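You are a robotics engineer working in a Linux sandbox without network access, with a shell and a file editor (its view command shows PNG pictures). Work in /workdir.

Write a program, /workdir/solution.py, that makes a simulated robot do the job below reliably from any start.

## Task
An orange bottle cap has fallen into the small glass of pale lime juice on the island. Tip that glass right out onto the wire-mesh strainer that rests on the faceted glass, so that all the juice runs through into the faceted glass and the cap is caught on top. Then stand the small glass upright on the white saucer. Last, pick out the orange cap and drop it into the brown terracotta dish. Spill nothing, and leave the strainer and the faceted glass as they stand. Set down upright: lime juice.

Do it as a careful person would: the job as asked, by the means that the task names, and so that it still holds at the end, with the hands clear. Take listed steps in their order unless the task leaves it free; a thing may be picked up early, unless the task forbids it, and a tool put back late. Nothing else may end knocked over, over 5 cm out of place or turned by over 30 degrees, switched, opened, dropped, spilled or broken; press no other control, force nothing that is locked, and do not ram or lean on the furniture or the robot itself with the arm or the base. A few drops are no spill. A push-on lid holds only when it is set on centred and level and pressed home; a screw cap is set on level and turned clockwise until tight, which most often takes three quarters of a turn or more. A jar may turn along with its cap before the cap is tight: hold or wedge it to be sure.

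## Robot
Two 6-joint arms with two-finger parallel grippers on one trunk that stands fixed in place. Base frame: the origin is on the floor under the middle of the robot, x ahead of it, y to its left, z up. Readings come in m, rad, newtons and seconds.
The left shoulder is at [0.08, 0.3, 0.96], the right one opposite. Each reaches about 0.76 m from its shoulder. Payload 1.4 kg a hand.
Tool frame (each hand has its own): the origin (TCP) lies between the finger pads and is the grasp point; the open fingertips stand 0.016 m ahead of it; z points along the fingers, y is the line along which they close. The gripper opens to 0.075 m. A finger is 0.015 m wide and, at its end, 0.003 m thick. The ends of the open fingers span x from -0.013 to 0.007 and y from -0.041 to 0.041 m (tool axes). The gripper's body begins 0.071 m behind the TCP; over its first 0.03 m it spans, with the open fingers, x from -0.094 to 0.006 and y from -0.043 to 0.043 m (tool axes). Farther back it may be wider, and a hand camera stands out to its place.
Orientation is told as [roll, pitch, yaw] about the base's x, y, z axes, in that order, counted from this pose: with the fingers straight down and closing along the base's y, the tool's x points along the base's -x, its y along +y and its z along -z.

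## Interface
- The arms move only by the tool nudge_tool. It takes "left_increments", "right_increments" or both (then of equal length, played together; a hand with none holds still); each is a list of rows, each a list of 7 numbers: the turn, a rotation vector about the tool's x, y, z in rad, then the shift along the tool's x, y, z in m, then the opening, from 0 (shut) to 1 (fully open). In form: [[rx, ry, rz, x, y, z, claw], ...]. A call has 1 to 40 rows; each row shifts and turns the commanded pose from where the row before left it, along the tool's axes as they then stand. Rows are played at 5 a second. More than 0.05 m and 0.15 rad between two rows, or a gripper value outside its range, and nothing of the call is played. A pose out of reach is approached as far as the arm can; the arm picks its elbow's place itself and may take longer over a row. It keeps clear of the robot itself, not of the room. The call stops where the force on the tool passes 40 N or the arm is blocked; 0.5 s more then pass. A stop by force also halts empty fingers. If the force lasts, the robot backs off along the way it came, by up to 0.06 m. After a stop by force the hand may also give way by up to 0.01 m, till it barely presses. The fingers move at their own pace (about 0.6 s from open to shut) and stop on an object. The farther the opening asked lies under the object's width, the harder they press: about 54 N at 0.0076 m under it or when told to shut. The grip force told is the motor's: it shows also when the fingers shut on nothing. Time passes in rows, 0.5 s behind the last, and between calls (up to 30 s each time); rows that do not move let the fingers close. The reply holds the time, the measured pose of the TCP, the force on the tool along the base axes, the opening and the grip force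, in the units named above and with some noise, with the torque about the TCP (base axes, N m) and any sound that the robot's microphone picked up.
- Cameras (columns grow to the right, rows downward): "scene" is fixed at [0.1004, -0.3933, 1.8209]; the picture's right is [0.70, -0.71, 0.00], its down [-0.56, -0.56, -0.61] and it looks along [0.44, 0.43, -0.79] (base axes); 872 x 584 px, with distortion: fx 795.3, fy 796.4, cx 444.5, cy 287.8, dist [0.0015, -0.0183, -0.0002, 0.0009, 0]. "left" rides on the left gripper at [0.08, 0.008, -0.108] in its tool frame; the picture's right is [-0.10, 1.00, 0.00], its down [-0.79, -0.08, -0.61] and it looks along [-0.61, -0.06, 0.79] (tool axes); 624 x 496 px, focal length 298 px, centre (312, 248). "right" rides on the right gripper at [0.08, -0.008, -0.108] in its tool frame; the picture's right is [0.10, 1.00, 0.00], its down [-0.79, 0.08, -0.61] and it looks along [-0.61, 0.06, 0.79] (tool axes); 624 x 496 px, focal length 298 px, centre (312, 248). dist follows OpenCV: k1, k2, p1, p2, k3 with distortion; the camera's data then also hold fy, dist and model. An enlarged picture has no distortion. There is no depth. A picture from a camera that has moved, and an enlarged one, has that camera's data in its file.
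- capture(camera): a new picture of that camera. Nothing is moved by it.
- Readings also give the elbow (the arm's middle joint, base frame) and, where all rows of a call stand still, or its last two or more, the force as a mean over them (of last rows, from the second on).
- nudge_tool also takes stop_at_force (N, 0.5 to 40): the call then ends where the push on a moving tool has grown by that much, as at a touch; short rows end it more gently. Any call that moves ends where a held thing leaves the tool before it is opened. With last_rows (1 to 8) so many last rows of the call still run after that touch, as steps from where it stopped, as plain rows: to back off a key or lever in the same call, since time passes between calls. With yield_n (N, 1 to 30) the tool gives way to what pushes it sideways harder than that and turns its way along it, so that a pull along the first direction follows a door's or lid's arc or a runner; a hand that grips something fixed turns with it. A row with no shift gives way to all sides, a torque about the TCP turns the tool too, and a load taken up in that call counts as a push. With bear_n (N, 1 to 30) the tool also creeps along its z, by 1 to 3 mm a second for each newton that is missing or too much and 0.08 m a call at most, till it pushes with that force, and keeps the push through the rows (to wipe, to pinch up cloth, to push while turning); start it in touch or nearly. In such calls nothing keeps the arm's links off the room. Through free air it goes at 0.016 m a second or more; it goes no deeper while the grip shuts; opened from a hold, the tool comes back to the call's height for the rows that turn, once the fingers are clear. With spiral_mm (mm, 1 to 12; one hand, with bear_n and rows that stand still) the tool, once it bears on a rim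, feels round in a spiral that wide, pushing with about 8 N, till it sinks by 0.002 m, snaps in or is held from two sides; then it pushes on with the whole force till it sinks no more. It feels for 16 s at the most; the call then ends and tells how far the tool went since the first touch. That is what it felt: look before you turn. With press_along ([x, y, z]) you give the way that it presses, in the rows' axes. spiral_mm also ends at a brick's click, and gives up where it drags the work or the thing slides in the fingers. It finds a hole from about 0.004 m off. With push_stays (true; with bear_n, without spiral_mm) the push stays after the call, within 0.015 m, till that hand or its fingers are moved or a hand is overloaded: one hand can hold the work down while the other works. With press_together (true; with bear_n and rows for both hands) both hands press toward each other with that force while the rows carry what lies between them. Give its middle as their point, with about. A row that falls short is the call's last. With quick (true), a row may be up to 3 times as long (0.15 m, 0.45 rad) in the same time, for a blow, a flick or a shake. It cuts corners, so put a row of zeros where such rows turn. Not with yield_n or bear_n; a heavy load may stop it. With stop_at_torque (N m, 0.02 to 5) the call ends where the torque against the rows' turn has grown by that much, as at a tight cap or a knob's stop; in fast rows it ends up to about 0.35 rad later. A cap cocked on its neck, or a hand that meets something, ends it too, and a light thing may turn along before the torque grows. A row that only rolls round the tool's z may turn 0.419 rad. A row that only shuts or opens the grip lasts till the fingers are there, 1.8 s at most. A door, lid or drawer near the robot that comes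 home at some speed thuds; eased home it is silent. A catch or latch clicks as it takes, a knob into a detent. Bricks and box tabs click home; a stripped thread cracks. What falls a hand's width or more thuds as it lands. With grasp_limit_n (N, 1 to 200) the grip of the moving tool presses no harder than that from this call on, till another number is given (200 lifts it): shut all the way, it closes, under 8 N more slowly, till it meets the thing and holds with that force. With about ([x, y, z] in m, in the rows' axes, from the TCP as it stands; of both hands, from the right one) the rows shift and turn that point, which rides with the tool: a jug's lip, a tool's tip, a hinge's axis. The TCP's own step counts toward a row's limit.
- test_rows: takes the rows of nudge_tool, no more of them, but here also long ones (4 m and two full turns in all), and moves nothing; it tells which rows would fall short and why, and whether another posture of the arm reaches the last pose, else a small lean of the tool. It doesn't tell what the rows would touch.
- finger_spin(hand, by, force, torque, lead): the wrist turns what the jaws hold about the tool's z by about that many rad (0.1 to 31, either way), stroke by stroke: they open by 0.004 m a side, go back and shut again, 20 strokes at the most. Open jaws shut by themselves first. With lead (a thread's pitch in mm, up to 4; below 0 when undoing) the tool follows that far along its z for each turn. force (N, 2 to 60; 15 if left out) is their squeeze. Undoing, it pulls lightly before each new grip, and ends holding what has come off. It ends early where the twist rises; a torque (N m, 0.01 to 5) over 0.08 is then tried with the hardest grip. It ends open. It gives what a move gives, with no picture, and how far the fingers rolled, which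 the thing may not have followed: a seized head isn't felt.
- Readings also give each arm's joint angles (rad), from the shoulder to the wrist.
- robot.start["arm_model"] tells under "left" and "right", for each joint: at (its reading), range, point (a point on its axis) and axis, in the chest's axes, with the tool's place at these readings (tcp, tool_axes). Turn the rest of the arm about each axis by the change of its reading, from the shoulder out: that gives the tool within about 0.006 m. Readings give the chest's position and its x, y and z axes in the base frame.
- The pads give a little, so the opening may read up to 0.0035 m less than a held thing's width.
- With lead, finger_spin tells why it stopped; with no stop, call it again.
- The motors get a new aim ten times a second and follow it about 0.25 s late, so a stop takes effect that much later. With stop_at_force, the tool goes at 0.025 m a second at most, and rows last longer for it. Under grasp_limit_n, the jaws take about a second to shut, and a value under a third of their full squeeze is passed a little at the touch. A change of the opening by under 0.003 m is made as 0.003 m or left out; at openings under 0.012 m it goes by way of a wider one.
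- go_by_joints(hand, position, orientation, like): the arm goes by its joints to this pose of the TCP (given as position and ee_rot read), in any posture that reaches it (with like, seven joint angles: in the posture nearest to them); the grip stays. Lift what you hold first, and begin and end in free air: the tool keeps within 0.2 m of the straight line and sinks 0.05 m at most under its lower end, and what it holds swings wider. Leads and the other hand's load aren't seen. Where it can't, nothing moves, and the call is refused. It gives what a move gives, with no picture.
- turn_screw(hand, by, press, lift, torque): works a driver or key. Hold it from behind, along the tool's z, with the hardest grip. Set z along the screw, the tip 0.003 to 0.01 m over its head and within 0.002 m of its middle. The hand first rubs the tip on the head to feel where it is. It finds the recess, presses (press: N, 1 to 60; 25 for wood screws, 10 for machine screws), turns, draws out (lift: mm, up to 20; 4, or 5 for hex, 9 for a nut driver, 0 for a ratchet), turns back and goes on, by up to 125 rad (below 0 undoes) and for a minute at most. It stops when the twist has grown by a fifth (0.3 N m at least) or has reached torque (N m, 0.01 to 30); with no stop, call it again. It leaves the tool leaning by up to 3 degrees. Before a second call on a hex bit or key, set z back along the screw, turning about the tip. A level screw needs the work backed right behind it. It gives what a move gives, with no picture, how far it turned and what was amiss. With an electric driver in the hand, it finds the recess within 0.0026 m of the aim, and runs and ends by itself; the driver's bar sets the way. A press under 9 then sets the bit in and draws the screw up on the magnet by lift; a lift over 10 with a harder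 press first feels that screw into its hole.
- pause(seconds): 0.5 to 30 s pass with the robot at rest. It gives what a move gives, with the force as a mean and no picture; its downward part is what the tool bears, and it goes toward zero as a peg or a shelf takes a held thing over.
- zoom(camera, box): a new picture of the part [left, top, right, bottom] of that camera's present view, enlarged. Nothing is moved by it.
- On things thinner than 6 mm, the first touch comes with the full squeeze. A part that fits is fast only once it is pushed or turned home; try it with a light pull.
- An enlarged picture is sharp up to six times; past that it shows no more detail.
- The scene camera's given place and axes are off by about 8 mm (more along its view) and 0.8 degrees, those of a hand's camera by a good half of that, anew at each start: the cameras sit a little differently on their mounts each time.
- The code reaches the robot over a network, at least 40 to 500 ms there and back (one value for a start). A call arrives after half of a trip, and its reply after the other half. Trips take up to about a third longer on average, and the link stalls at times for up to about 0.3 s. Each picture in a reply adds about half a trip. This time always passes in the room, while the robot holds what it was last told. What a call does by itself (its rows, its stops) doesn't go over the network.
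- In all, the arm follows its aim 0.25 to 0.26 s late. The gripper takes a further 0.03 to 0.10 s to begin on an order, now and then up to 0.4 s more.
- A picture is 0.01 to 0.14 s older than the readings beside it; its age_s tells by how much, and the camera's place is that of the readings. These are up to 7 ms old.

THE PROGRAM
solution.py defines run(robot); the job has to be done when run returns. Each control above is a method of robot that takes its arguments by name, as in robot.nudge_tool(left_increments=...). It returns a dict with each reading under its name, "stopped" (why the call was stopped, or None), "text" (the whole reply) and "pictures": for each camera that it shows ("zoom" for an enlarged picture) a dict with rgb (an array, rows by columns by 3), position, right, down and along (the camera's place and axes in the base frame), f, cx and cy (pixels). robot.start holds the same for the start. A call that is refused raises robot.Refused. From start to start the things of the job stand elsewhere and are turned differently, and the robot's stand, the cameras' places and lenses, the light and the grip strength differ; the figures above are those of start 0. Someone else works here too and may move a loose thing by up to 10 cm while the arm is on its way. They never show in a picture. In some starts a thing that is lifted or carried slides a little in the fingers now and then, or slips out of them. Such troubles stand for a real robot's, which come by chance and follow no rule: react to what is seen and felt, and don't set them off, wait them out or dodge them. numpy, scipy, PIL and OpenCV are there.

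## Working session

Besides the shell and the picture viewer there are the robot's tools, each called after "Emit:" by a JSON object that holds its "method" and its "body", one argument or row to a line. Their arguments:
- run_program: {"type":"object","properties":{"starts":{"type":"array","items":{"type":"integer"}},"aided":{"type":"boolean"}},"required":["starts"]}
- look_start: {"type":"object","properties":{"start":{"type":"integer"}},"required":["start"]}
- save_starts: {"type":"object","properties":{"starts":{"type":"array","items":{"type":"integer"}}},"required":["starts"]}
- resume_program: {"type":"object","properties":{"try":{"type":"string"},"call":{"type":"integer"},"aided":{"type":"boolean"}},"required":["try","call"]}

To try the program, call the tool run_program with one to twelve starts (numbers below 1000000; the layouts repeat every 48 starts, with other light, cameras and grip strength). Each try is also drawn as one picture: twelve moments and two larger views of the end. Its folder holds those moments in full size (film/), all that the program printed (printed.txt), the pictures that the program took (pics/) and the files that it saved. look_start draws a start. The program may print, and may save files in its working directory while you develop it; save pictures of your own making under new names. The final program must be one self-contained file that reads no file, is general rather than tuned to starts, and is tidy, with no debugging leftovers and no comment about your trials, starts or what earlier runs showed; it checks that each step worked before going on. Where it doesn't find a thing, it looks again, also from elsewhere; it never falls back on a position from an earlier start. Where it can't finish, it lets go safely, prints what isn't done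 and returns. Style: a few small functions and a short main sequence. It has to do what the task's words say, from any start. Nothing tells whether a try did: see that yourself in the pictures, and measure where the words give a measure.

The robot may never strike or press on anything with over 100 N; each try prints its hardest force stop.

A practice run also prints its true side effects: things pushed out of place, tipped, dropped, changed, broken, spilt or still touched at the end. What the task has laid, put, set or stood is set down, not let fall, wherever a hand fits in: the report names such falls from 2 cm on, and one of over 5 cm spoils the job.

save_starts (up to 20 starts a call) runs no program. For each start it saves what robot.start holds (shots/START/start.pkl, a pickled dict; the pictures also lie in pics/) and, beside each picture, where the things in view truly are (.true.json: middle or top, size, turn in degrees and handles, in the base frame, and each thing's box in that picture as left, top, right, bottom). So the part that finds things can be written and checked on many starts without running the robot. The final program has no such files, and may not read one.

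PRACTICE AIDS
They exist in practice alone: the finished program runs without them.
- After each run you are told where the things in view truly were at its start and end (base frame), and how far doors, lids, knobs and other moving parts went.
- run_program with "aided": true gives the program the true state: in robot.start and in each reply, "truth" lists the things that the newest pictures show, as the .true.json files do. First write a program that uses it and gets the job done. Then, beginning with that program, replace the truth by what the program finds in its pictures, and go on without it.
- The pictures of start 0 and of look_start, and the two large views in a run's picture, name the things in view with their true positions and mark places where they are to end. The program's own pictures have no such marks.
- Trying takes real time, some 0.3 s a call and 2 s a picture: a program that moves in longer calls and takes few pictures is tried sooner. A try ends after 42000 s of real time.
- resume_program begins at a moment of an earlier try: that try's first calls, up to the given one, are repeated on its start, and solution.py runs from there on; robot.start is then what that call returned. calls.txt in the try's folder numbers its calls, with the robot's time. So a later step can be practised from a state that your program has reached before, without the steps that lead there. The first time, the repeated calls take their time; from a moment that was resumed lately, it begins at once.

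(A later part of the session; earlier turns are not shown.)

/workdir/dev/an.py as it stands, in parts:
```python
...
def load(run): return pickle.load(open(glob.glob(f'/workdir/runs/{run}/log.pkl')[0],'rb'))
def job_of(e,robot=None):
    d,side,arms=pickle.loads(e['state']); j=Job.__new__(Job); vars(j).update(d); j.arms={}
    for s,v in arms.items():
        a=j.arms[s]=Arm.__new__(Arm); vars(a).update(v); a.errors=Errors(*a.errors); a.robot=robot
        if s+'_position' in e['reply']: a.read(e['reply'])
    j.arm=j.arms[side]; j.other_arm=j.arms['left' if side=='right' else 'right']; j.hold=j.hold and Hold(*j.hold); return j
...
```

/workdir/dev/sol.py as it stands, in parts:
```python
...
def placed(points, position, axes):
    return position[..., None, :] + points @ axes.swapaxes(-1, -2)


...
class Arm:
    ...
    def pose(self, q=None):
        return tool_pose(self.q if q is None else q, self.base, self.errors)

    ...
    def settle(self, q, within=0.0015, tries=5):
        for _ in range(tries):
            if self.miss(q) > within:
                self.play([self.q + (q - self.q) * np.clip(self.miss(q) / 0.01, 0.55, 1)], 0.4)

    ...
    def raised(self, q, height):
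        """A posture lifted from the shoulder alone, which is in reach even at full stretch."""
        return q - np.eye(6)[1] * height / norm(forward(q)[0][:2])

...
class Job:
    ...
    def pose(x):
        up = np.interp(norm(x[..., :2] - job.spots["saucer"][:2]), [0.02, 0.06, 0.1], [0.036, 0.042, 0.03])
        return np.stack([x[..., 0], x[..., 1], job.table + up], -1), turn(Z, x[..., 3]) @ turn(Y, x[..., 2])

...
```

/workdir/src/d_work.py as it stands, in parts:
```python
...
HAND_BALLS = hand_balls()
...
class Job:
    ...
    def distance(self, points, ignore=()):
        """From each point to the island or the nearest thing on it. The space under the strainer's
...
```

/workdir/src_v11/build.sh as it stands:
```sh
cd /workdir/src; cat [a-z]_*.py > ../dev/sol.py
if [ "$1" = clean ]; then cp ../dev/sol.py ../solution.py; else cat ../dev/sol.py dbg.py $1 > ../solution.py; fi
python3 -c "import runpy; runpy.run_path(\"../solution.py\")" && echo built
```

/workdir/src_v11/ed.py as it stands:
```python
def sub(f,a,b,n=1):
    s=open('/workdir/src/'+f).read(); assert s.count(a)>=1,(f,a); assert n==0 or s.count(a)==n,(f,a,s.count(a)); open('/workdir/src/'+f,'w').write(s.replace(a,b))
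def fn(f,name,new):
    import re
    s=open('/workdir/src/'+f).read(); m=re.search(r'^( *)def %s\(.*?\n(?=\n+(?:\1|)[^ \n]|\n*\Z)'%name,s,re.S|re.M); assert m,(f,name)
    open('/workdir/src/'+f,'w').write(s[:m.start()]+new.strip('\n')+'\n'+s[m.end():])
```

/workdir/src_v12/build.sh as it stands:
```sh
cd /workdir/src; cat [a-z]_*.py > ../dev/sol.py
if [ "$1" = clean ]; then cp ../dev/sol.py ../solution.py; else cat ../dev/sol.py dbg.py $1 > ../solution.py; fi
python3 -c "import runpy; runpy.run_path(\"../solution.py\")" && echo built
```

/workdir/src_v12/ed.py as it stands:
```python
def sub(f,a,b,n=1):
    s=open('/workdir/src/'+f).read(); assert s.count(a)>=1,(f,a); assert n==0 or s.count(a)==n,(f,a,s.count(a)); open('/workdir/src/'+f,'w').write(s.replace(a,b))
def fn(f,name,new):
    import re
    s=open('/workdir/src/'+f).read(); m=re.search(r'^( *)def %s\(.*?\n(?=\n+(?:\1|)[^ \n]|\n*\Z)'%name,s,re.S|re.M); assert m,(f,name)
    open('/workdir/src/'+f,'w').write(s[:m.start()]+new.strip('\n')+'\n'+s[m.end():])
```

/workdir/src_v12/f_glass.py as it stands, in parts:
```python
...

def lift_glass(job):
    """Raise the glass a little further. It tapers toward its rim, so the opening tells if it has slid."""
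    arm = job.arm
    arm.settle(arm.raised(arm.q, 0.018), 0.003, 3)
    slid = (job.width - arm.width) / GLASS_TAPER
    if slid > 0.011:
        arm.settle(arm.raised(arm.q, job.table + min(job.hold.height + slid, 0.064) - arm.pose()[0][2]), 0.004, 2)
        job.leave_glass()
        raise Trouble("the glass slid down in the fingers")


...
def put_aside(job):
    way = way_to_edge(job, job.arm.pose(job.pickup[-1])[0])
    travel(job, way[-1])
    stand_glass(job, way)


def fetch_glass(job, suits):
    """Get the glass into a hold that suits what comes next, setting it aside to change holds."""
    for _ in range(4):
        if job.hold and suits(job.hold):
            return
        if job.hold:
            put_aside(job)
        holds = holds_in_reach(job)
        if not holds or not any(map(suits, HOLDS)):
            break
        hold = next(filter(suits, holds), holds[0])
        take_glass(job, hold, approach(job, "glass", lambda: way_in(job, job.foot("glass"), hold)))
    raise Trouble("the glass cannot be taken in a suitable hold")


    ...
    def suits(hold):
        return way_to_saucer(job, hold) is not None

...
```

Emit:
{"method": "run_program", "body": {
  "starts": [1117,1112,1121,1122,1123,1124,1131,1134,1135,1136,1138,1145],
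  "aided": true
}}

```text
start 1117: the program ran to its end; ended at 361 s after 207 calls; force stops 0; side effects: none; picture: runs/073_start1117/film.png
truly, at the start (base frame, m): lime juice glass middle [0.411, -0.111, 0.961], turned -88.0 degrees; faceted glass middle [0.468, 0.029, 0.97], turned -6.0 degrees; salt saucer top [0.569, -0.212, 0.931], turned 93.0 degrees; terracotta dish middle [0.534, 0.24, 0.944], turned 50.0 degrees; tea strainer middle [0.449, 0.073, 1.016], turned -66.0 degrees; saucer middle [0.569, -0.212, 0.935], turned 93.0 degrees; right island unit drawer middle [0.593, -0.485, 0.788], slid to 0.0 (shut 0.0, open 0.475)
truly, at the end (base frame, m): lime juice glass middle [0.568, -0.212, 0.967], turned -116.0 degrees; faceted glass middle [0.468, 0.029, 0.97], turned -6.0 degrees; salt saucer top [0.569, -0.212, 0.931], turned 93.0 degrees; bottle cap middle [0.535, 0.254, 0.947], turned -154.0 degrees; terracotta dish middle [0.534, 0.24, 0.944], turned 50.0 degrees
truly, parts that move: right island unit drawer slides from 0 (shut) to 475 (open) mm: 0 at the start, 0 to 0 on the way, 0 at the end; right middle island unit door turns from 0 (shut) to 108 (open) degrees: 0 at the start, 0 to 0 on the way, 0 at the end
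Trouble: the glass slid down in the fingers.

start 1112: the program ran to its end; ended at 312 s after 158 calls; force stops 0; side effects: none; picture: runs/073_start1112/film.png
truly, at the start (base frame, m): lime juice glass middle [0.534, -0.251, 0.962], turned -90.0 degrees; faceted glass middle [0.608, -0.048, 0.971], turned -8.0 degrees; salt saucer top [0.706, -0.238, 0.933], turned -92.0 degrees; bottle cap middle [0.534, -0.251, 0.944], turned -90.0 degrees; terracotta dish middle [0.614, 0.23, 0.946], turned 76.0 degrees; saucer middle [0.706, -0.238, 0.936], turned -92.0 degrees; tea strainer middle [0.59, -0.003, 1.018], turned -69.0 degrees; right middle island unit door middle [0.503, -0.196, 0.519], turned to 0.0 degrees (shut 0.0, open 108.0)
truly, at the end (base frame, m): lime juice glass middle [0.705, -0.239, 0.969], turned -90.0 degrees; faceted glass middle [0.608, -0.048, 0.971], turned -8.0 degrees; bottle cap middle [0.621, 0.243, 0.944], turned -23.0 degrees; terracotta dish middle [0.614, 0.23, 0.946], turned 76.0 degrees
truly, parts that move: right middle island unit door turns from 0 (shut) to 108 (open) degrees: 0 at the start, 0 to 0 on the way, 0 at the end; right island unit drawer slides from 0 (shut) to 475 (open) mm: 0 at the start, 0 to 0 on the way, 0 at the end; top left island unit drawer slides from 0 (shut) to 475 (open) mm: 0 at the start, 0 to 0 on the way, 0 at the end

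start 1121: the program ran to its end; ended at 315 s after 153 calls; force stops 0; side effects: none; picture: runs/073_start1121/film.png
truly, at the start (base frame, m): lime juice glass middle [0.546, -0.28, 0.953], turned -88.0 degrees; faceted glass middle [0.52, -0.093, 0.962], turned 168.0 degrees; salt saucer top [0.693, -0.382, 0.923], turned 88.0 degrees; terracotta dish middle [0.517, 0.242, 0.937], turned 72.0 degrees; tea strainer middle [0.535, -0.139, 1.009], turned 108.0 degrees; saucer middle [0.693, -0.382, 0.927], turned 88.0 degrees; right middle island unit door middle [0.513, -0.225, 0.51], turned to 0.0 degrees (shut 0.0, open 108.0)
truly, at the end (base frame, m): lime juice glass middle [0.695, -0.385, 0.959], turned -112.0 degrees; faceted glass middle [0.52, -0.093, 0.962], turned 168.0 degrees; salt saucer top [0.693, -0.382, 0.923], turned 88.0 degrees; bottle cap middle [0.508, 0.236, 0.939], turned -128.0 degrees; terracotta dish middle [0.517, 0.242, 0.937], turned 72.0 degrees
truly, parts that move: right middle island unit door turns from 0 (shut) to 108 (open) degrees: 0 at the start, 0 to 0 on the way, 0 at the end; right island unit drawer slides from 0 (shut) to 475 (open) mm: 0 at the start, 0 to 0 on the way, 0 at the end; top left island unit drawer slides from 0 (shut) to 475 (open) mm: 0 at the start, 0 to 0 on the way, 0 at the end

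start 1122: the program ran to its end; ended at 315 s after 169 calls; force stops 0; side effects: none; picture: runs/073_start1122/film.png
truly, at the start (base frame, m): lime juice glass middle [0.537, -0.298, 0.962], turned -84.0 degrees; faceted glass middle [0.484, -0.053, 0.971], turned 174.0 degrees; salt saucer top [0.697, -0.336, 0.932], turned -130.0 degrees; bottle cap middle [0.537, -0.298, 0.943], turned -84.0 degrees; terracotta dish middle [0.453, 0.208, 0.945], turned -81.0 degrees; tea strainer middle [0.503, -0.097, 1.017], turned 114.0 degrees; top left island unit drawer middle [0.626, 0.495, 0.788], slid to 0.0 (shut 0.0, open 0.475); saucer middle [0.697, -0.336, 0.936], turned -130.0 degrees; right middle island unit door middle [0.501, -0.245, 0.518], turned to 0.0 degrees (shut 0.0, open 108.0); second left island unit drawer middle [0.626, 0.495, 0.644], slid to 0.0 (shut 0.0, open 0.475)
truly, at the end (base frame, m): lime juice glass middle [0.701, -0.337, 0.968], turned -109.0 degrees; faceted glass middle [0.484, -0.053, 0.971], turned 174.0 degrees; bottle cap middle [0.448, 0.208, 0.948], turned 60.0 degrees; terracotta dish middle [0.453, 0.208, 0.945], turned -81.0 degrees
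truly, parts that move: top left island unit drawer slides from 0 (shut) to 475 (open) mm: 0 at the start, 0 to 0 on the way, 0 at the end; right middle island unit door turns from 0 (shut) to 108 (open) degrees: 0 at the start, 0 to 0 on the way, 0 at the end; second left island unit drawer slides from 0 (shut) to 475 (open) mm: 0 at the start, 0 to 0 on the way, 0 at the end

start 1123: the program ran to its end; ended at 421 s after 201 calls; force stops 0; side effects: none; picture: runs/073_start1123/film.png
truly, at the start (base frame, m): lime juice glass middle [0.563, -0.258, 0.952], turned -88.0 degrees; faceted glass middle [0.53, 0.085, 0.961], turned 42.0 degrees; salt saucer top [0.708, -0.237, 0.922], turned 125.0 degrees; terracotta dish middle [0.665, 0.082, 0.936], turned 180.0 degrees; tea strainer middle [0.484, 0.1, 1.007], turned -19.0 degrees; saucer middle [0.708, -0.237, 0.926], turned 125.0 degrees; top left island unit drawer middle [0.709, 0.526, 0.779], slid to 0.0 (shut 0.0, open 0.475); right middle island unit door middle [0.531, -0.203, 0.508], turned to 0.0 degrees (shut 0.0, open 108.0)
truly, at the end (base frame, m): lime juice glass middle [0.707, -0.238, 0.958], turned -88.0 degrees; faceted glass middle [0.53, 0.085, 0.961], turned 42.0 degrees; salt saucer top [0.708, -0.237, 0.922], turned 125.0 degrees; bottle cap middle [0.669, 0.07, 0.934], turned 159.0 degrees; terracotta dish middle [0.665, 0.082, 0.936], turned 180.0 degrees
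truly, parts that move: top left island unit drawer slides from 0 (shut) to 475 (open) mm: 0 at the start, 0 to 0 on the way, 0 at the end; right middle island unit door turns from 0 (shut) to 108 (open) degrees: 0 at the start, 0 to 0 on the way, 0 at the end

start 1124: the program ran to its end; ended at 385 s after 195 calls; force stops 0; side effects: none; picture: runs/073_start1124/film.png
truly, at the start (base frame, m): lime juice glass middle [0.521, -0.304, 0.955], turned -92.0 degrees; faceted glass middle [0.578, -0.166, 0.964], turned -12.0 degrees; salt saucer top [0.682, -0.388, 0.925], turned 36.0 degrees; bottle cap middle [0.521, -0.304, 0.937], turned -92.0 degrees; terracotta dish middle [0.656, 0.04, 0.939], turned -84.0 degrees; tea strainer middle [0.563, -0.12, 1.01], turned -72.0 degrees; saucer middle [0.682, -0.388, 0.929], turned 36.0 degrees; right middle island unit door middle [0.491, -0.247, 0.511], turned to 0.0 degrees (shut 0.0, open 108.0)
truly, at the end (base frame, m): lime juice glass middle [0.686, -0.388, 0.961], turned -93.0 degrees; faceted glass middle [0.578, -0.166, 0.964], turned -12.0 degrees; salt saucer top [0.682, -0.388, 0.925], turned 36.0 degrees; bottle cap middle [0.662, 0.041, 0.941], turned 21.0 degrees; terracotta dish middle [0.656, 0.04, 0.939], turned -84.0 degrees
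truly, parts that move: right middle island unit door turns from 0 (shut) to 108 (open) degrees: 0 at the start, 0 to 0 on the way, 0 at the end; right island unit drawer slides from 0 (shut) to 475 (open) mm: 0 at the start, 0 to 0 on the way, 0 at the end
Trouble: the glass slid down in the fingers.

start 1131: the program ran to its end; ended at 328 s after 190 calls; force stops 0; side effects: none; picture: runs/073_start1131/film.png
truly, at the start (base frame, m): lime juice glass middle [0.479, -0.2, 0.961], turned -87.0 degrees; faceted glass middle [0.43, 0.097, 0.97], turned 22.0 degrees; salt saucer top [0.639, -0.264, 0.931], turned -164.0 degrees; bottle cap middle [0.479, -0.201, 0.943], turned -87.0 degrees; terracotta dish middle [0.582, 0.113, 0.944], turned -21.0 degrees; saucer middle [0.639, -0.264, 0.935], turned -164.0 degrees; tea strainer middle [0.391, 0.127, 1.016], turned -38.0 degrees; right middle island unit door middle [0.445, -0.146, 0.517], turned to 0.0 degrees (shut 0.0, open 108.0)
truly, at the end (base frame, m): lime juice glass middle [0.637, -0.263, 0.967], turned -112.0 degrees; faceted glass middle [0.43, 0.097, 0.97], turned 22.0 degrees; bottle cap middle [0.578, 0.11, 0.947], turned -139.0 degrees; terracotta dish middle [0.582, 0.113, 0.944], turned -21.0 degrees
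truly, parts that move: right middle island unit door turns from 0 (shut) to 108 (open) degrees: 0 at the start, 0 to 0 on the way, 0 at the end
Trouble: the glass slid down in the fingers.

start 1134: the program ran to its end; ended at 330 s after 157 calls; force stops 0; side effects: none; picture: runs/073_start1134/film.png
truly, at the start (base frame, m): lime juice glass middle [0.47, -0.232, 0.949], turned -89.0 degrees; faceted glass middle [0.419, 0.053, 0.958], turned -57.0 degrees; salt saucer top [0.645, -0.252, 0.919], turned -21.0 degrees; bottle cap middle [0.47, -0.232, 0.931], turned -89.0 degrees; terracotta dish middle [0.439, 0.243, 0.932], turned -124.0 degrees; saucer middle [0.645, -0.252, 0.923], turned -21.0 degrees; tea strainer middle [0.44, 0.096, 1.004], turned -117.0 degrees; top left island unit drawer middle [0.623, 0.551, 0.775], slid to 0.0 (shut 0.0, open 0.475); right middle island unit door middle [0.438, -0.177, 0.505], turned to 0.0 degrees (shut 0.0, open 108.0)
truly, at the end (base frame, m): lime juice glass middle [0.644, -0.253, 0.955], turned -94.0 degrees; faceted glass middle [0.419, 0.053, 0.958], turned -57.0 degrees; salt saucer top [0.645, -0.252, 0.919], turned -21.0 degrees; bottle cap middle [0.422, 0.236, 0.935], turned -137.0 degrees; terracotta dish middle [0.439, 0.243, 0.932], turned -124.0 degrees
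truly, parts that move: top left island unit drawer slides from 0 (shut) to 475 (open) mm: 0 at the start, 0 to 0 on the way, 0 at the end; right middle island unit door turns from 0 (shut) to 108 (open) degrees: 0 at the start, 0 to 0 on the way, 0 at the end

start 1135: the program ran to its end; ended at 423 s after 212 calls; force stops 0; side effects: none; picture: runs/073_start1135/film.png
truly, at the start (base frame, m): lime juice glass middle [0.49, -0.279, 0.951], turned -85.0 degrees; faceted glass middle [0.452, -0.099, 0.96], turned -36.0 degrees; salt saucer top [0.653, -0.225, 0.921], turned 31.0 degrees; terracotta dish middle [0.548, 0.203, 0.935], turned -163.0 degrees; tea strainer middle [0.458, -0.051, 1.006], turned -96.0 degrees; saucer middle [0.653, -0.225, 0.925], turned 31.0 degrees; right middle island unit door middle [0.454, -0.226, 0.507], turned to 0.0 degrees (shut 0.0, open 108.0); top left island unit drawer middle [0.589, 0.512, 0.778], slid to 0.0 (shut 0.0, open 0.475)
truly, at the end (base frame, m): lime juice glass middle [0.655, -0.224, 0.957], turned -80.0 degrees; faceted glass middle [0.452, -0.099, 0.96], turned -36.0 degrees; salt saucer top [0.653, -0.225, 0.921], turned 31.0 degrees; bottle cap middle [0.527, 0.208, 0.937], turned -13.0 degrees; terracotta dish middle [0.548, 0.203, 0.935], turned -163.0 degrees
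truly, parts that move: right middle island unit door turns from 0 (shut) to 108 (open) degrees: 0 at the start, 0 to 0 on the way, 0 at the end; top left island unit drawer slides from 0 (shut) to 475 (open) mm: 0 at the start, 0 to 0 on the way, 0 at the end

start 1136: the program ran to its end; ended at 313 s after 172 calls; force stops 0; side effects: none; picture: runs/073_start1136/film.png
truly, at the start (base frame, m): lime juice glass middle [0.497, -0.229, 0.962], turned -93.0 degrees; faceted glass middle [0.455, -0.027, 0.971], turned -89.0 degrees; salt saucer top [0.634, -0.137, 0.933], turned -94.0 degrees; bottle cap middle [0.497, -0.229, 0.944], turned -93.0 degrees; terracotta dish middle [0.477, 0.287, 0.946], turned 125.0 degrees; tea strainer middle [0.497, -0.002, 1.018], turned -149.0 degrees; saucer middle [0.634, -0.137, 0.936], turned -94.0 degrees; right middle island unit door middle [0.468, -0.172, 0.519], turned to 0.0 degrees (shut 0.0, open 108.0); left middle island unit door middle [0.482, 0.116, 0.519], turned to 0.0 degrees (shut 0.0, open 108.0)
truly, at the end (base frame, m): lime juice glass middle [0.635, -0.135, 0.969], turned -86.0 degrees; faceted glass middle [0.455, -0.027, 0.971], turned -89.0 degrees; bottle cap middle [0.467, 0.271, 0.948], turned -123.0 degrees; terracotta dish middle [0.477, 0.287, 0.946], turned 125.0 degrees
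truly, parts that move: right middle island unit door turns from 0 (shut) to 108 (open) degrees: 0 at the start, 0 to 0 on the way, 0 at the end; left middle island unit door turns from 0 (shut) to 108 (open) degrees: 0 at the start, 0 to 0 on the way, 0 at the end; top left island unit drawer slides from 0 (shut) to 475 (open) mm: 0 at the start, 0 to 0 on the way, 0 at the end

start 1138: the program ran to its end; ended at 330 s after 169 calls; force stops 0; side effects: none; picture: runs/073_start1138/film.png
truly, at the start (base frame, m): lime juice glass middle [0.568, -0.321, 0.947], turned -90.0 degrees; faceted glass middle [0.535, -0.125, 0.956], turned -128.0 degrees; salt saucer top [0.714, -0.242, 0.918], turned 121.0 degrees; bottle cap middle [0.568, -0.321, 0.929], turned -90.0 degrees; terracotta dish middle [0.691, 0.076, 0.931], turned 30.0 degrees; tea strainer middle [0.583, -0.132, 1.003], turned 172.0 degrees; saucer middle [0.714, -0.242, 0.921], turned 121.0 degrees; top left island unit drawer middle [0.738, 0.459, 0.774], slid to 0.0 (shut 0.0, open 0.475); right middle island unit door middle [0.537, -0.265, 0.504], turned to 0.0 degrees (shut 0.0, open 108.0)
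truly, at the end (base frame, m): lime juice glass middle [0.713, -0.241, 0.954], turned -82.0 degrees; faceted glass middle [0.535, -0.125, 0.956], turned -128.0 degrees; bottle cap middle [0.693, 0.069, 0.934], turned -138.0 degrees; terracotta dish middle [0.691, 0.076, 0.931], turned 30.0 degrees
truly, parts that move: top left island unit drawer slides from 0 (shut) to 475 (open) mm: 0 at the start, 0 to 0 on the way, 0 at the end; right middle island unit door turns from 0 (shut) to 108 (open) degrees: 0 at the start, 0 to 0 on the way, 0 at the end

start 1145: the program ran to its end; ended at 379 s after 197 calls; force stops 0; side effects: none; picture: runs/073_start1145/film.png
truly, at the start (base frame, m): lime juice glass middle [0.542, -0.271, 0.95], turned -88.0 degrees; faceted glass middle [0.622, -0.045, 0.959], turned 11.0 degrees; salt saucer top [0.691, -0.364, 0.92], turned -19.0 degrees; bottle cap middle [0.541, -0.271, 0.932], turned -88.0 degrees; terracotta dish middle [0.627, 0.159, 0.933], turned -96.0 degrees; saucer middle [0.691, -0.364, 0.924], turned -19.0 degrees; tea strainer middle [0.59, -0.009, 1.005], turned -49.0 degrees; right middle island unit door middle [0.508, -0.217, 0.506], turned to 0.0 degrees (shut 0.0, open 108.0); top left island unit drawer middle [0.68, 0.514, 0.776], slid to 0.0 (shut 0.0, open 0.475)
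truly, at the end (base frame, m): lime juice glass middle [0.689, -0.364, 0.956], turned -97.0 degrees; faceted glass middle [0.622, -0.045, 0.959], turned 11.0 degrees; salt saucer top [0.691, -0.364, 0.92], turned -19.0 degrees; bottle cap middle [0.632, 0.149, 0.935], turned 66.0 degrees; terracotta dish middle [0.627, 0.159, 0.933], turned -96.0 degrees
truly, parts that move: right middle island unit door turns from 0 (shut) to 108 (open) degrees: 0 at the start, 0 to 0 on the way, 0 at the end; top left island unit drawer slides from 0 (shut) to 475 (open) mm: 0 at the start, 0 to 0 on the way, 0 at the end
```

```bash
cd /workdir/dev; python3 scan.py 073 | sort -k5 -n | head -20; grep -h -E "TROUBLE|CRASH|REPLY" ../runs/073_*/dbg.txt | cut -c1-200 | head -20; grep -E "take_cap|hand_over|line_up" ../runs/073_*/dbg.txt | cut -c9-120
```

```text
073_start1117 197 move_cap/release_cap/follow/play body -7
073_start1145 177 take_cap/lower/follow/play finger -4
073_start1112 147 move_cap/release_cap/follow/play body -3
073_start1138 117 set_down/lower/follow/play body 1
[57 104s] strain_juice TROUBLE the glass slid down in the fingers
[107 217s] stand_on_saucer TROUBLE the glass slid down in the fingers
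[57 97s] strain_juice TROUBLE the glass slid down in the fingers
073_start1112/dbg.txt:[129 261s] line_up 0.8
073_start1112/dbg.txt:[136 272s] take_cap 0.0315
073_start1117/dbg.txt:[178 316s] line_up 0.0
073_start1117/dbg.txt:[189 330s] take_cap 0.023
073_start1121/dbg.txt:[128 268s] line_up 1.6
073_start1121/dbg.txt:[139 283s] take_cap 0.0232
073_start1122/dbg.txt:[142 270s] line_up -0.0
073_start1122/dbg.txt:[150 282s] take_cap 0.023
073_start1123/dbg.txt:[174 372s] line_up -0.4
073_start1123/dbg.txt:[185 390s] take_cap 0.031
073_start1124/dbg.txt:[174 343s] line_up 0.4
073_start1124/dbg.txt:[182 355s] take_cap 0.023
073_start1131/dbg.txt:[164 289s] line_up 0.8
073_start1131/dbg.txt:[176 303s] take_cap 0.0232
073_start1134/dbg.txt:[133 283s] line_up 0.4
073_start1134/dbg.txt:[144 300s] take_cap 0.0232
073_start1135/dbg.txt:[187 378s] line_up -2.0
073_start1135/dbg.txt:[199 396s] take_cap 0.0229
073_start1136/dbg.txt:[140 260s] line_up 0.0
073_start1136/dbg.txt:[150 273s] take_cap 0.0232
073_start1138/dbg.txt:[147 288s] line_up 1.2
073_start1138/dbg.txt:[156 300s] take_cap 0.0234
073_start1145/dbg.txt:[174 341s] line_up -0.4
073_start1145/dbg.txt:[183 354s] take_cap 0.0299
```

```bash
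cd /workdir/dev; cat > scan2.py <<'E'
from an import *
for d in sorted(glob.glob('/workdir/runs/%s*/log.pkl'%sys.argv[1])):
    run=d.split('/')[-2]; L=load(run); out=[]
    for i,e in enumerate(L):
        if e['call']!='nudge_tool': continue
        j=job_of(e)
        if not j.calibrated or j.arm.side+'_increments' not in e['kw']: continue
        arm=j.arm; b=HAND_BALLS; pts=placed(b[:,:3]+arm.width/2*np.outer(b[:,4],Y),*arm.pose())
        st='/'.join(e['stack']); ign=['glass'] if ('take_glass' in st or 'set_down' in st) else []
        dd=j.distance(pts,ign)-b[:,3]; nf=int((b[:,4]!=0).sum())
        out.append((dd[nf:].min(),e['n'],st,int(dd[nf:].argmin())+nf,dd[:nf].min()))
    m=min(out); f=min(out,key=lambda x:x[-1]); print(run,'body %.1f'%(m[0]*1e3),*m[1:4],'| finger %.1f'%(f[-1]*1e3),*f[1:3])
E
python3 scan2.py 073
```

```text
073_start1112 body 5.5 149 attempt/move_cap/release_cap/grip 122 | finger -0.0 132 take_cap/lower/settle/play
073_start1117 body 2.6 197 move_cap/release_cap/follow/play 122 | finger 2.6 200 attempt/move_cap/release_cap/grip
073_start1121 body 15.5 104 stand_on_saucer/stand_glass/set_down/grip 122 | finger 1.6 135 take_cap/lower/follow/play
073_start1122 body 11.0 103 stand_on_saucer/fetch_glass/take_glass/grip 122 | finger 2.9 147 take_cap/lower/follow/play
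073_start1123 body 7.7 194 attempt/move_cap/release_cap/grip 108 | finger -0.5 181 take_cap/lower/follow/play
073_start1124 body 6.6 189 attempt/move_cap/release_cap/grip 122 | finger 2.3 178 take_cap/lower/settle/play
073_start1131 body 13.5 97 strain_juice/tip_out/follow/play 90 | finger 1.6 172 take_cap/lower/settle/play
073_start1134 body 16.8 105 set_down/lower/follow/play 122 | finger 2.8 140 take_cap/lower/follow/play
073_start1135 body 17.3 112 set_down/lower/settle/play 122 | finger -0.1 195 take_cap/lower/settle/play
073_start1136 body 15.5 163 attempt/move_cap/release_cap/grip 122 | finger 0.8 163 attempt/move_cap/release_cap/grip
073_start1138 body 7.6 162 attempt/move_cap/release_cap/grip 122 | finger 1.4 151 take_cap/lower/follow/play
073_start1145 body 11.9 61 strain_juice/tip_out/follow/play 90 | finger 0.8 177 take_cap/lower/follow/play
```

```bash
cd /workdir/dev; python3 an.py 073_start1117 44 66; echo; python3 an.py 073_start1131 48 62; echo; python3 an.py 073_start1124 50 112; grep -n "lift_glass" -A6 ../src_v*/f_glass.py | grep -E '"""' | cut -c1-220 | awk -F'"""' '!s[$2]++'
```

```text
44 88s settle/play w75.0 G [ -57 -140   36] tilt 0
45 90s settle/play w75.0 G [ -57 -140   36] tilt 0
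46 90s settle/play w75.0 G [ -57 -140   36] tilt 0
47 91s settle/play w75.0 G [ -57 -140   36] tilt 0
48 92s settle/play w75.0 G [ -57 -140   36] tilt 0
49 94s take_g/grip w58.1 G [ -57 -141   36] tilt 0
50 95s take_g/grip w58.1 G [ -57 -141   36] tilt 0
51 97s take_g/play w57.0 G [ -63 -145   36] tilt 0 err [ -2  -1 -17] -1
52 98s settle/play w57.0 G [ -64 -144   36] tilt 0 err [ -2  -1 -17] -1
53 99s settle/play w57.0 G [ -64 -143   36] tilt 0 err [ -2  -1 -17] -1
54 101s travel/play w57.0 G [ -66 -107   36] tilt 0 err [ -1  -2 -17] 0
55 102s settle/play w57.0 G [ -68 -105   39] tilt 1 err [ -2  -1 -17] 1
56 103s settle/play w57.0 G [ -70 -105   55] tilt 3 err [ -2  -1 -17] 1
57 104s settle/play w57.0 G [ -69 -104   40] tilt 0 err [ -1  -1 -17] 0
58 106s attemp/recove w57.0 G [ -69 -104   39] tilt 0
59 107s recove/grip w69.0 G [ -69 -104   36] tilt 0
60 109s recove/play w69.0 G [ -69 -104   36] tilt 0
61 111s recove/grip w75.0 G [ -69 -104   36] tilt 0
62 116s travel/play w75.0 G [ -69 -104   36] tilt 0
64 122s travel/play w75.0 G [ -69 -104   36] tilt 0
65 123s settle/play w75.0 G [ -69 -104   36] tilt 0
66 125s settle/play w75.0 G [ -69 -104   36] tilt 0

48 84s take_g/play w57.8 G [  42 -299   42] tilt 2 err [-1  0 -1] 0 cap [  42 -299   23] 2
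49 85s settle/play w55.9 G [  43 -298   36] tilt 0 err [ -7  -2 -33] -2 cap [  42 -295   18] 1
50 86s settle/play w55.9 G [  43 -298   36] tilt 0 err [ -7  -2 -32] -3 cap [  42 -295   18] 1
51 90s travel/play w55.9 G [  38 -204   37] tilt 3 err [ -7  -5 -32] 2 cap [  36 -202   18] 3
52 92s settle/play w55.9 G [  27 -126   36] tilt 0 err [ -5  -5 -32] -2 cap [  26 -123   18] 0
53 93s settle/play w55.9 G [  29 -123   36] tilt 2 err [ -6  -5 -32] 0 cap [  27 -121   19] 2
54 94s settle/play w55.9 G [  29 -124   36] tilt 1 err [ -5  -5 -31] -1 cap [  27 -121   18] 2
55 95s settle/play w55.9 G [  23 -125   36] tilt 0 err [ -5  -4 -32] -2 cap [  21 -122   18] 1
56 96s settle/play w55.9 G [  23 -125   36] tilt 0 err [ -5  -5 -33] -1 cap [  21 -122   18] 1
57 97s settle/play w55.9 G [  23 -125   36] tilt 1 err [ -6  -5 -34] 0 cap [  21 -122   18] 1
58 99s attemp/recove w55.9 G [  23 -125   36] tilt 1 cap [  21 -122   18] 1
59 100s recove/grip w68.0 G [  23 -125   36] tilt 0 cap [  21 -122   18] 1
60 102s recove/play w68.0 G [  23 -125   36] tilt 0 cap [  21 -122   18] 1
61 103s recove/grip w74.9 G [  23 -125   36] tilt 0 cap [  21 -122   18] 1
62 110s travel/play w74.9 G [  23 -125   36] tilt 0 cap [  21 -122   18] 1

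54 112s follow/play w59.0 G [  5 -53 141] tilt 40 err [ 1  0 -1] 0
57 117s follow/play w58.7 G [  6 -54 133] tilt 54 err [ 1 -1 -2] -1
58 120s follow/play w58.7 G [  5 -55 131] tilt 67 err [ 0 -1 -2] -1
59 123s follow/play w58.7 G [  7 -53 132] tilt 80 err [ 1 -1 -2] 0
60 126s follow/play w58.7 G [  7 -51 136] tilt 91 err [ 1 -2 -1] -1
61 129s follow/play w58.7 G [  6 -49 137] tilt 99 err [ 0 -2 -2] -1
62 132s follow/play w58.7 G [  7 -43 144] tilt 109 err [ 1 -2  0] -1
63 135s follow/play w58.7 G [  6 -37 140] tilt 120 err [ 1 -2  0] 0
64 138s follow/play w58.7 G [  6 -29 146] tilt 130 err [ 1 -2  0] 0
65 142s strain/tip_ou w58.7 G [  6 -29 146] tilt 130 err [ 1 -2  1] 0
66 144s tip_ou/play w58.7 G [  2 -29 174] tilt 129 err [ 1 -1  1] -1
67 152s tip_ou/play w58.3 G [  5 -45 155] tilt 20 err [ 2  3 -3] -1
68 160s travel/play w58.3 G [ -59 -136  131] tilt 2 err [ 2  0 -3] 2
69 163s settle/play w58.3 G [ -57 -138   53] tilt 2 err [ 2  0 -2] 2
73 166s travel/play w58.3 G [ -65 -137   53] tilt 2 err [ 2  0 -3] 2 cap [ 2 -1 77] 90
74 167s follow/play w58.3 G [ -58 -137   37] tilt 2 err [ 3  0 -2] 1 cap [ 2 -1 77] 90
75 168s settle/play w58.3 G [ -58 -137   37] tilt 2 err [ 3  0 -2] 1 cap [ 2 -1 77] 90
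76 169s settle/play w58.3 G [ -59 -137   37] tilt 2 err [ 2  0 -2] 1 cap [ 2 -1 77] 90
77 170s lower/play w58.3 G [ -58 -137   37] tilt 2 err [ 2  0 -2] 1 cap [ 2 -1 77] 90
78 172s set_do/grip w74.9 G [ -57 -137   36] tilt 0 cap [ 2 -1 77] 90
79 176s set_do/play w74.9 G [ -57 -137   36] tilt 0 cap [ 2 -1 77] 90
80 180s travel/play w74.9 G [ -57 -137   36] tilt 0 cap [ 2 -1 77] 90
83 186s travel/play w74.9 G [ -57 -137   36] tilt 0 cap [ 2 -1 77] 90
84 186s settle/play w74.9 G [ -57 -137   36] tilt 0 cap [ 2 -1 77] 90
85 188s settle/play w74.9 G [ -50 -191   36] tilt 0 cap [ 2 -1 77] 90
89 191s settle/play w74.9 G [ -50 -191   36] tilt 0 cap [ 2 -1 77] 90
90 195s travel/play w74.9 G [ -50 -191   36] tilt 0 cap [ 2 -1 77] 90
93 200s travel/play w74.9 G [ -50 -191   36] tilt 0 cap [ 2 -1 77] 90
94 201s settle/play w74.9 G [ -50 -191   36] tilt 0 cap [ 2 -1 77] 90
95 203s settle/play w74.9 G [ -50 -191   36] tilt 0 cap [ 2 -1 77] 90
98 205s follow/play w74.9 G [ -50 -191   36] tilt 0 cap [ 2 -1 77] 90
99 206s follow/play w74.9 G [ -50 -191   36] tilt 0 cap [ 2 -1 77] 90
100 207s follow/play w74.9 G [ -50 -191   36] tilt 0 cap [ 2 -1 77] 90
101 208s follow/play w74.9 G [ -50 -191   36] tilt 0 cap [ 2 -1 77] 90
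102 210s take_g/grip w58.3 G [ -50 -190   36] tilt 0 cap [ 2 -1 77] 90
103 212s take_g/grip w58.3 G [ -50 -190   36] tilt 0 cap [ 2 -1 77] 90
104 214s take_g/play w57.2 G [ -62 -190   36] tilt 1 err [ -6   1 -19] 1 cap [ 2 -1 77] 90
105 215s settle/play w57.2 G [ -64 -190   49] tilt 1 err [ -6   0 -19] 0 cap [ 2 -1 77] 90
106 216s settle/play w57.2 G [ -62 -190   52] tilt 2 err [ -5   0 -18] 0 cap [ 2 -1 77] 90
107 217s settle/play w57.2 G [ -62 -190   36] tilt 1 err [ -6   1 -18] 1 cap [ 2 -1 77] 90
108 219s attemp/recove w57.2 G [ -62 -190   36] tilt 1 cap [ 2 -1 77] 90
109 220s recove/grip w69.1 G [ -62 -189   36] tilt 0 cap [ 2 -1 77] 90
110 222s recove/play w69.1 G [ -62 -189   36] tilt 0 cap [ 2 -1 77] 90
111 224s recove/grip w74.9 G [ -62 -189   36] tilt 0 cap [ 2 -1 77] 90
112 228s travel/play w74.9 G [ -62 -189   36] tilt 0 cap [ 2 -1 77] 90
../src_v10/f_glass.py-53-    """Raise the glass a little further. It tapers toward its rim, so the opening tells if it has slid."""
../src_v4/f_glass.py-53-    """Raise the glass a little further, and make sure that it comes along."""
```

```bash
cd /workdir/dev; cat > scan3.py <<'E'
from an import *
for pat in sys.argv[1:]:
  for d in sorted(glob.glob('/workdir/runs/%s*/log.pkl'%pat)):
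    run=d.split('/')[-2]; L=load(run); last=None
    for i,e in enumerate(L):
        if e['call'] not in('nudge_tool','pause'): continue
        j=job_of(e)
        if not (j.hold or j.cap): last=None; continue
        z=j.arm.pose()[0][2]-j.table-(j.hold.height if j.hold else 0)
        if last and 'grip' not in e['stack'] and (last[0]-j.arm.width>0.00045 or e['reply']['stopped']):
            print(run,e['n'],'glass' if j.hold else 'cap','full' if not j.emptied else 'empty','/'.join(x[:9] for x in e['stack'][-4:]),'w %.1f->%.1f'%(last[0]*1e3,j.arm.width*1e3),'z %.0f->%.0f'%(last[1]*1e3,z*1e3),(e['reply']['stopped'] or '')[:30])
        last=j.arm.width,z
E
python3 scan3.py 062 063 071 072 073
```

```text
062_start1058 47 glass full strain_ju/tip_out/travel/play w 58.1->57.0 z 19->29 
062_start1058 53 glass full tip_out/lift_glas/settle/play w 57.0->55.9 z 35->38 
062_start1059 101 glass empty stand_on_/approach/travel/play w 57.7->57.1 z 37->31 
062_start1061 76 glass empty strain_ju/withdraw/travel/play w 58.3->57.8 z 126->101 
062_start1061 109 glass empty stand_on_/approach/travel/play w 57.2->54.0 z 35->51 stopped in row 9 (right hand):
062_start1062 106 glass empty stand_on_/approach/travel/play w 57.6->56.7 z 41->34 
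062_start1068 69 glass empty attempt/strain_ju/tip_out/play w 58.1->57.6 z 148->120 
062_start1068 105 glass empty stand_on_/approach/travel/play w 58.3->54.1 z 37->58 stopped in row 9 (right hand):
063_start1071 71 glass full fetch_gla/take_glas/settle/play w 58.2->57.3 z 11->15 
063_start1075 46 glass full strain_ju/tip_out/travel/play w 57.8->56.9 z 19->30 
063_start1076 98 glass empty stand_on_/lift_glas/settle/play w 57.1->56.5 z 34->19 
063_start1078 125 glass empty strain_ju/withdraw/travel/play w 58.4->57.8 z 119->99 
063_start1079 157 glass empty stand_on_/approach/travel/play w 57.4->56.8 z 38->43 
063_start1080 112 glass empty stand_on_/approach/travel/play w 58.5->55.4 z 38->52 stopped in row 11 (right hand)
071_start1080 44 glass full strain_ju/tip_out/travel/play w 58.9->58.1 z 20->33 
071_start1080 128 glass empty stand_on_/approach/travel/play w 57.7->54.2 z 38->84 stopped in row 5 (right hand):
071_start1093 48 glass full fetch_gla/take_glas/settle/play w 58.4->57.9 z 8->17 
071_start1100 135 glass empty stand_on_/approach/travel/play w 58.0->57.4 z 40->35 
071_start1105 51 glass full tip_out/poise/follow/play w 58.3->57.8 z 124->109 
071_start1110 65 glass empty strain_ju/withdraw/travel/play w 58.5->57.5 z 123->101 
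071_start1110 94 glass empty stand_on_/approach/travel/play w 57.4->53.9 z 37->56 stopped in row 10 (right hand)
072_start1093 52 glass full strain_ju/tip_out/travel/play w 58.9->58.4 z 17->27 
072_start1100 101 glass empty stand_on_/approach/travel/play w 58.0->54.5 z 39->43 stopped in row 9 (right hand):
072_start1111 67 glass empty strain_ju/withdraw/travel/play w 58.8->58.1 z 121->101 
072_start1113 98 glass empty stand_on_/approach/travel/play w 57.3->54.1 z 39->59 stopped in row 9 (right hand):
072_start1113 184 glass empty attempt/right_gla/travel/play w 56.8->55.5 z 23->31 stopped in row 33 (right hand)
072_start1113 210 glass empty attempt/right_gla/travel/play w 56.3->55.8 z 20->27 
072_start1120 70 glass empty strain_ju/withdraw/travel/play w 58.3->57.8 z 124->99 
072_start1120 103 glass empty stand_on_/lift_glas/settle/play w 57.5->54.0 z 20->44 stopped in row 2 (right hand):
073_start1131 49 glass full fetch_gla/take_glas/settle/play w 57.8->55.9 z 7->33 
073_start1131 100 glass empty attempt/strain_ju/tip_out/play w 58.5->57.8 z 145->123 
```

```bash
cd /workdir/src; PYTHONPATH=. python3 - <<'E'
from ed import *
sub('f_glass.py','''def lift_glass(job):
    """Raise the glass a little further. It tapers toward its rim, so the opening tells if it has slid."""
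    arm = job.arm
    arm.settle(arm.raised(arm.q, 0.018), 0.003, 3)
''','''def check_hold(job):
    """The glass tapers toward its rim, so the opening tells if it has slid. If it has, stand it down."""
    arm = job.arm
''')
sub('f_glass.py','''        if job.hold and suits(job.hold):
            return
        if job.hold:
            put_aside(job)
''','''        if job.hold:
            check_hold(job)
            if suits(job.hold):
                return
            put_aside(job)
''')
sub('f_glass.py','''    lift_glass(job)
    pour =''','''    check_hold(job)
    pour =''')
sub('f_glass.py','''    lift_glass(job)
''','')
E
grep -n lift_glass *.py; sh build.sh
```

```text
drop.py:5:        fetch_glass(job,lambda hold:way_to_saucer(job,hold) is not None); lift_glass(job); arm=job.arm
built
```

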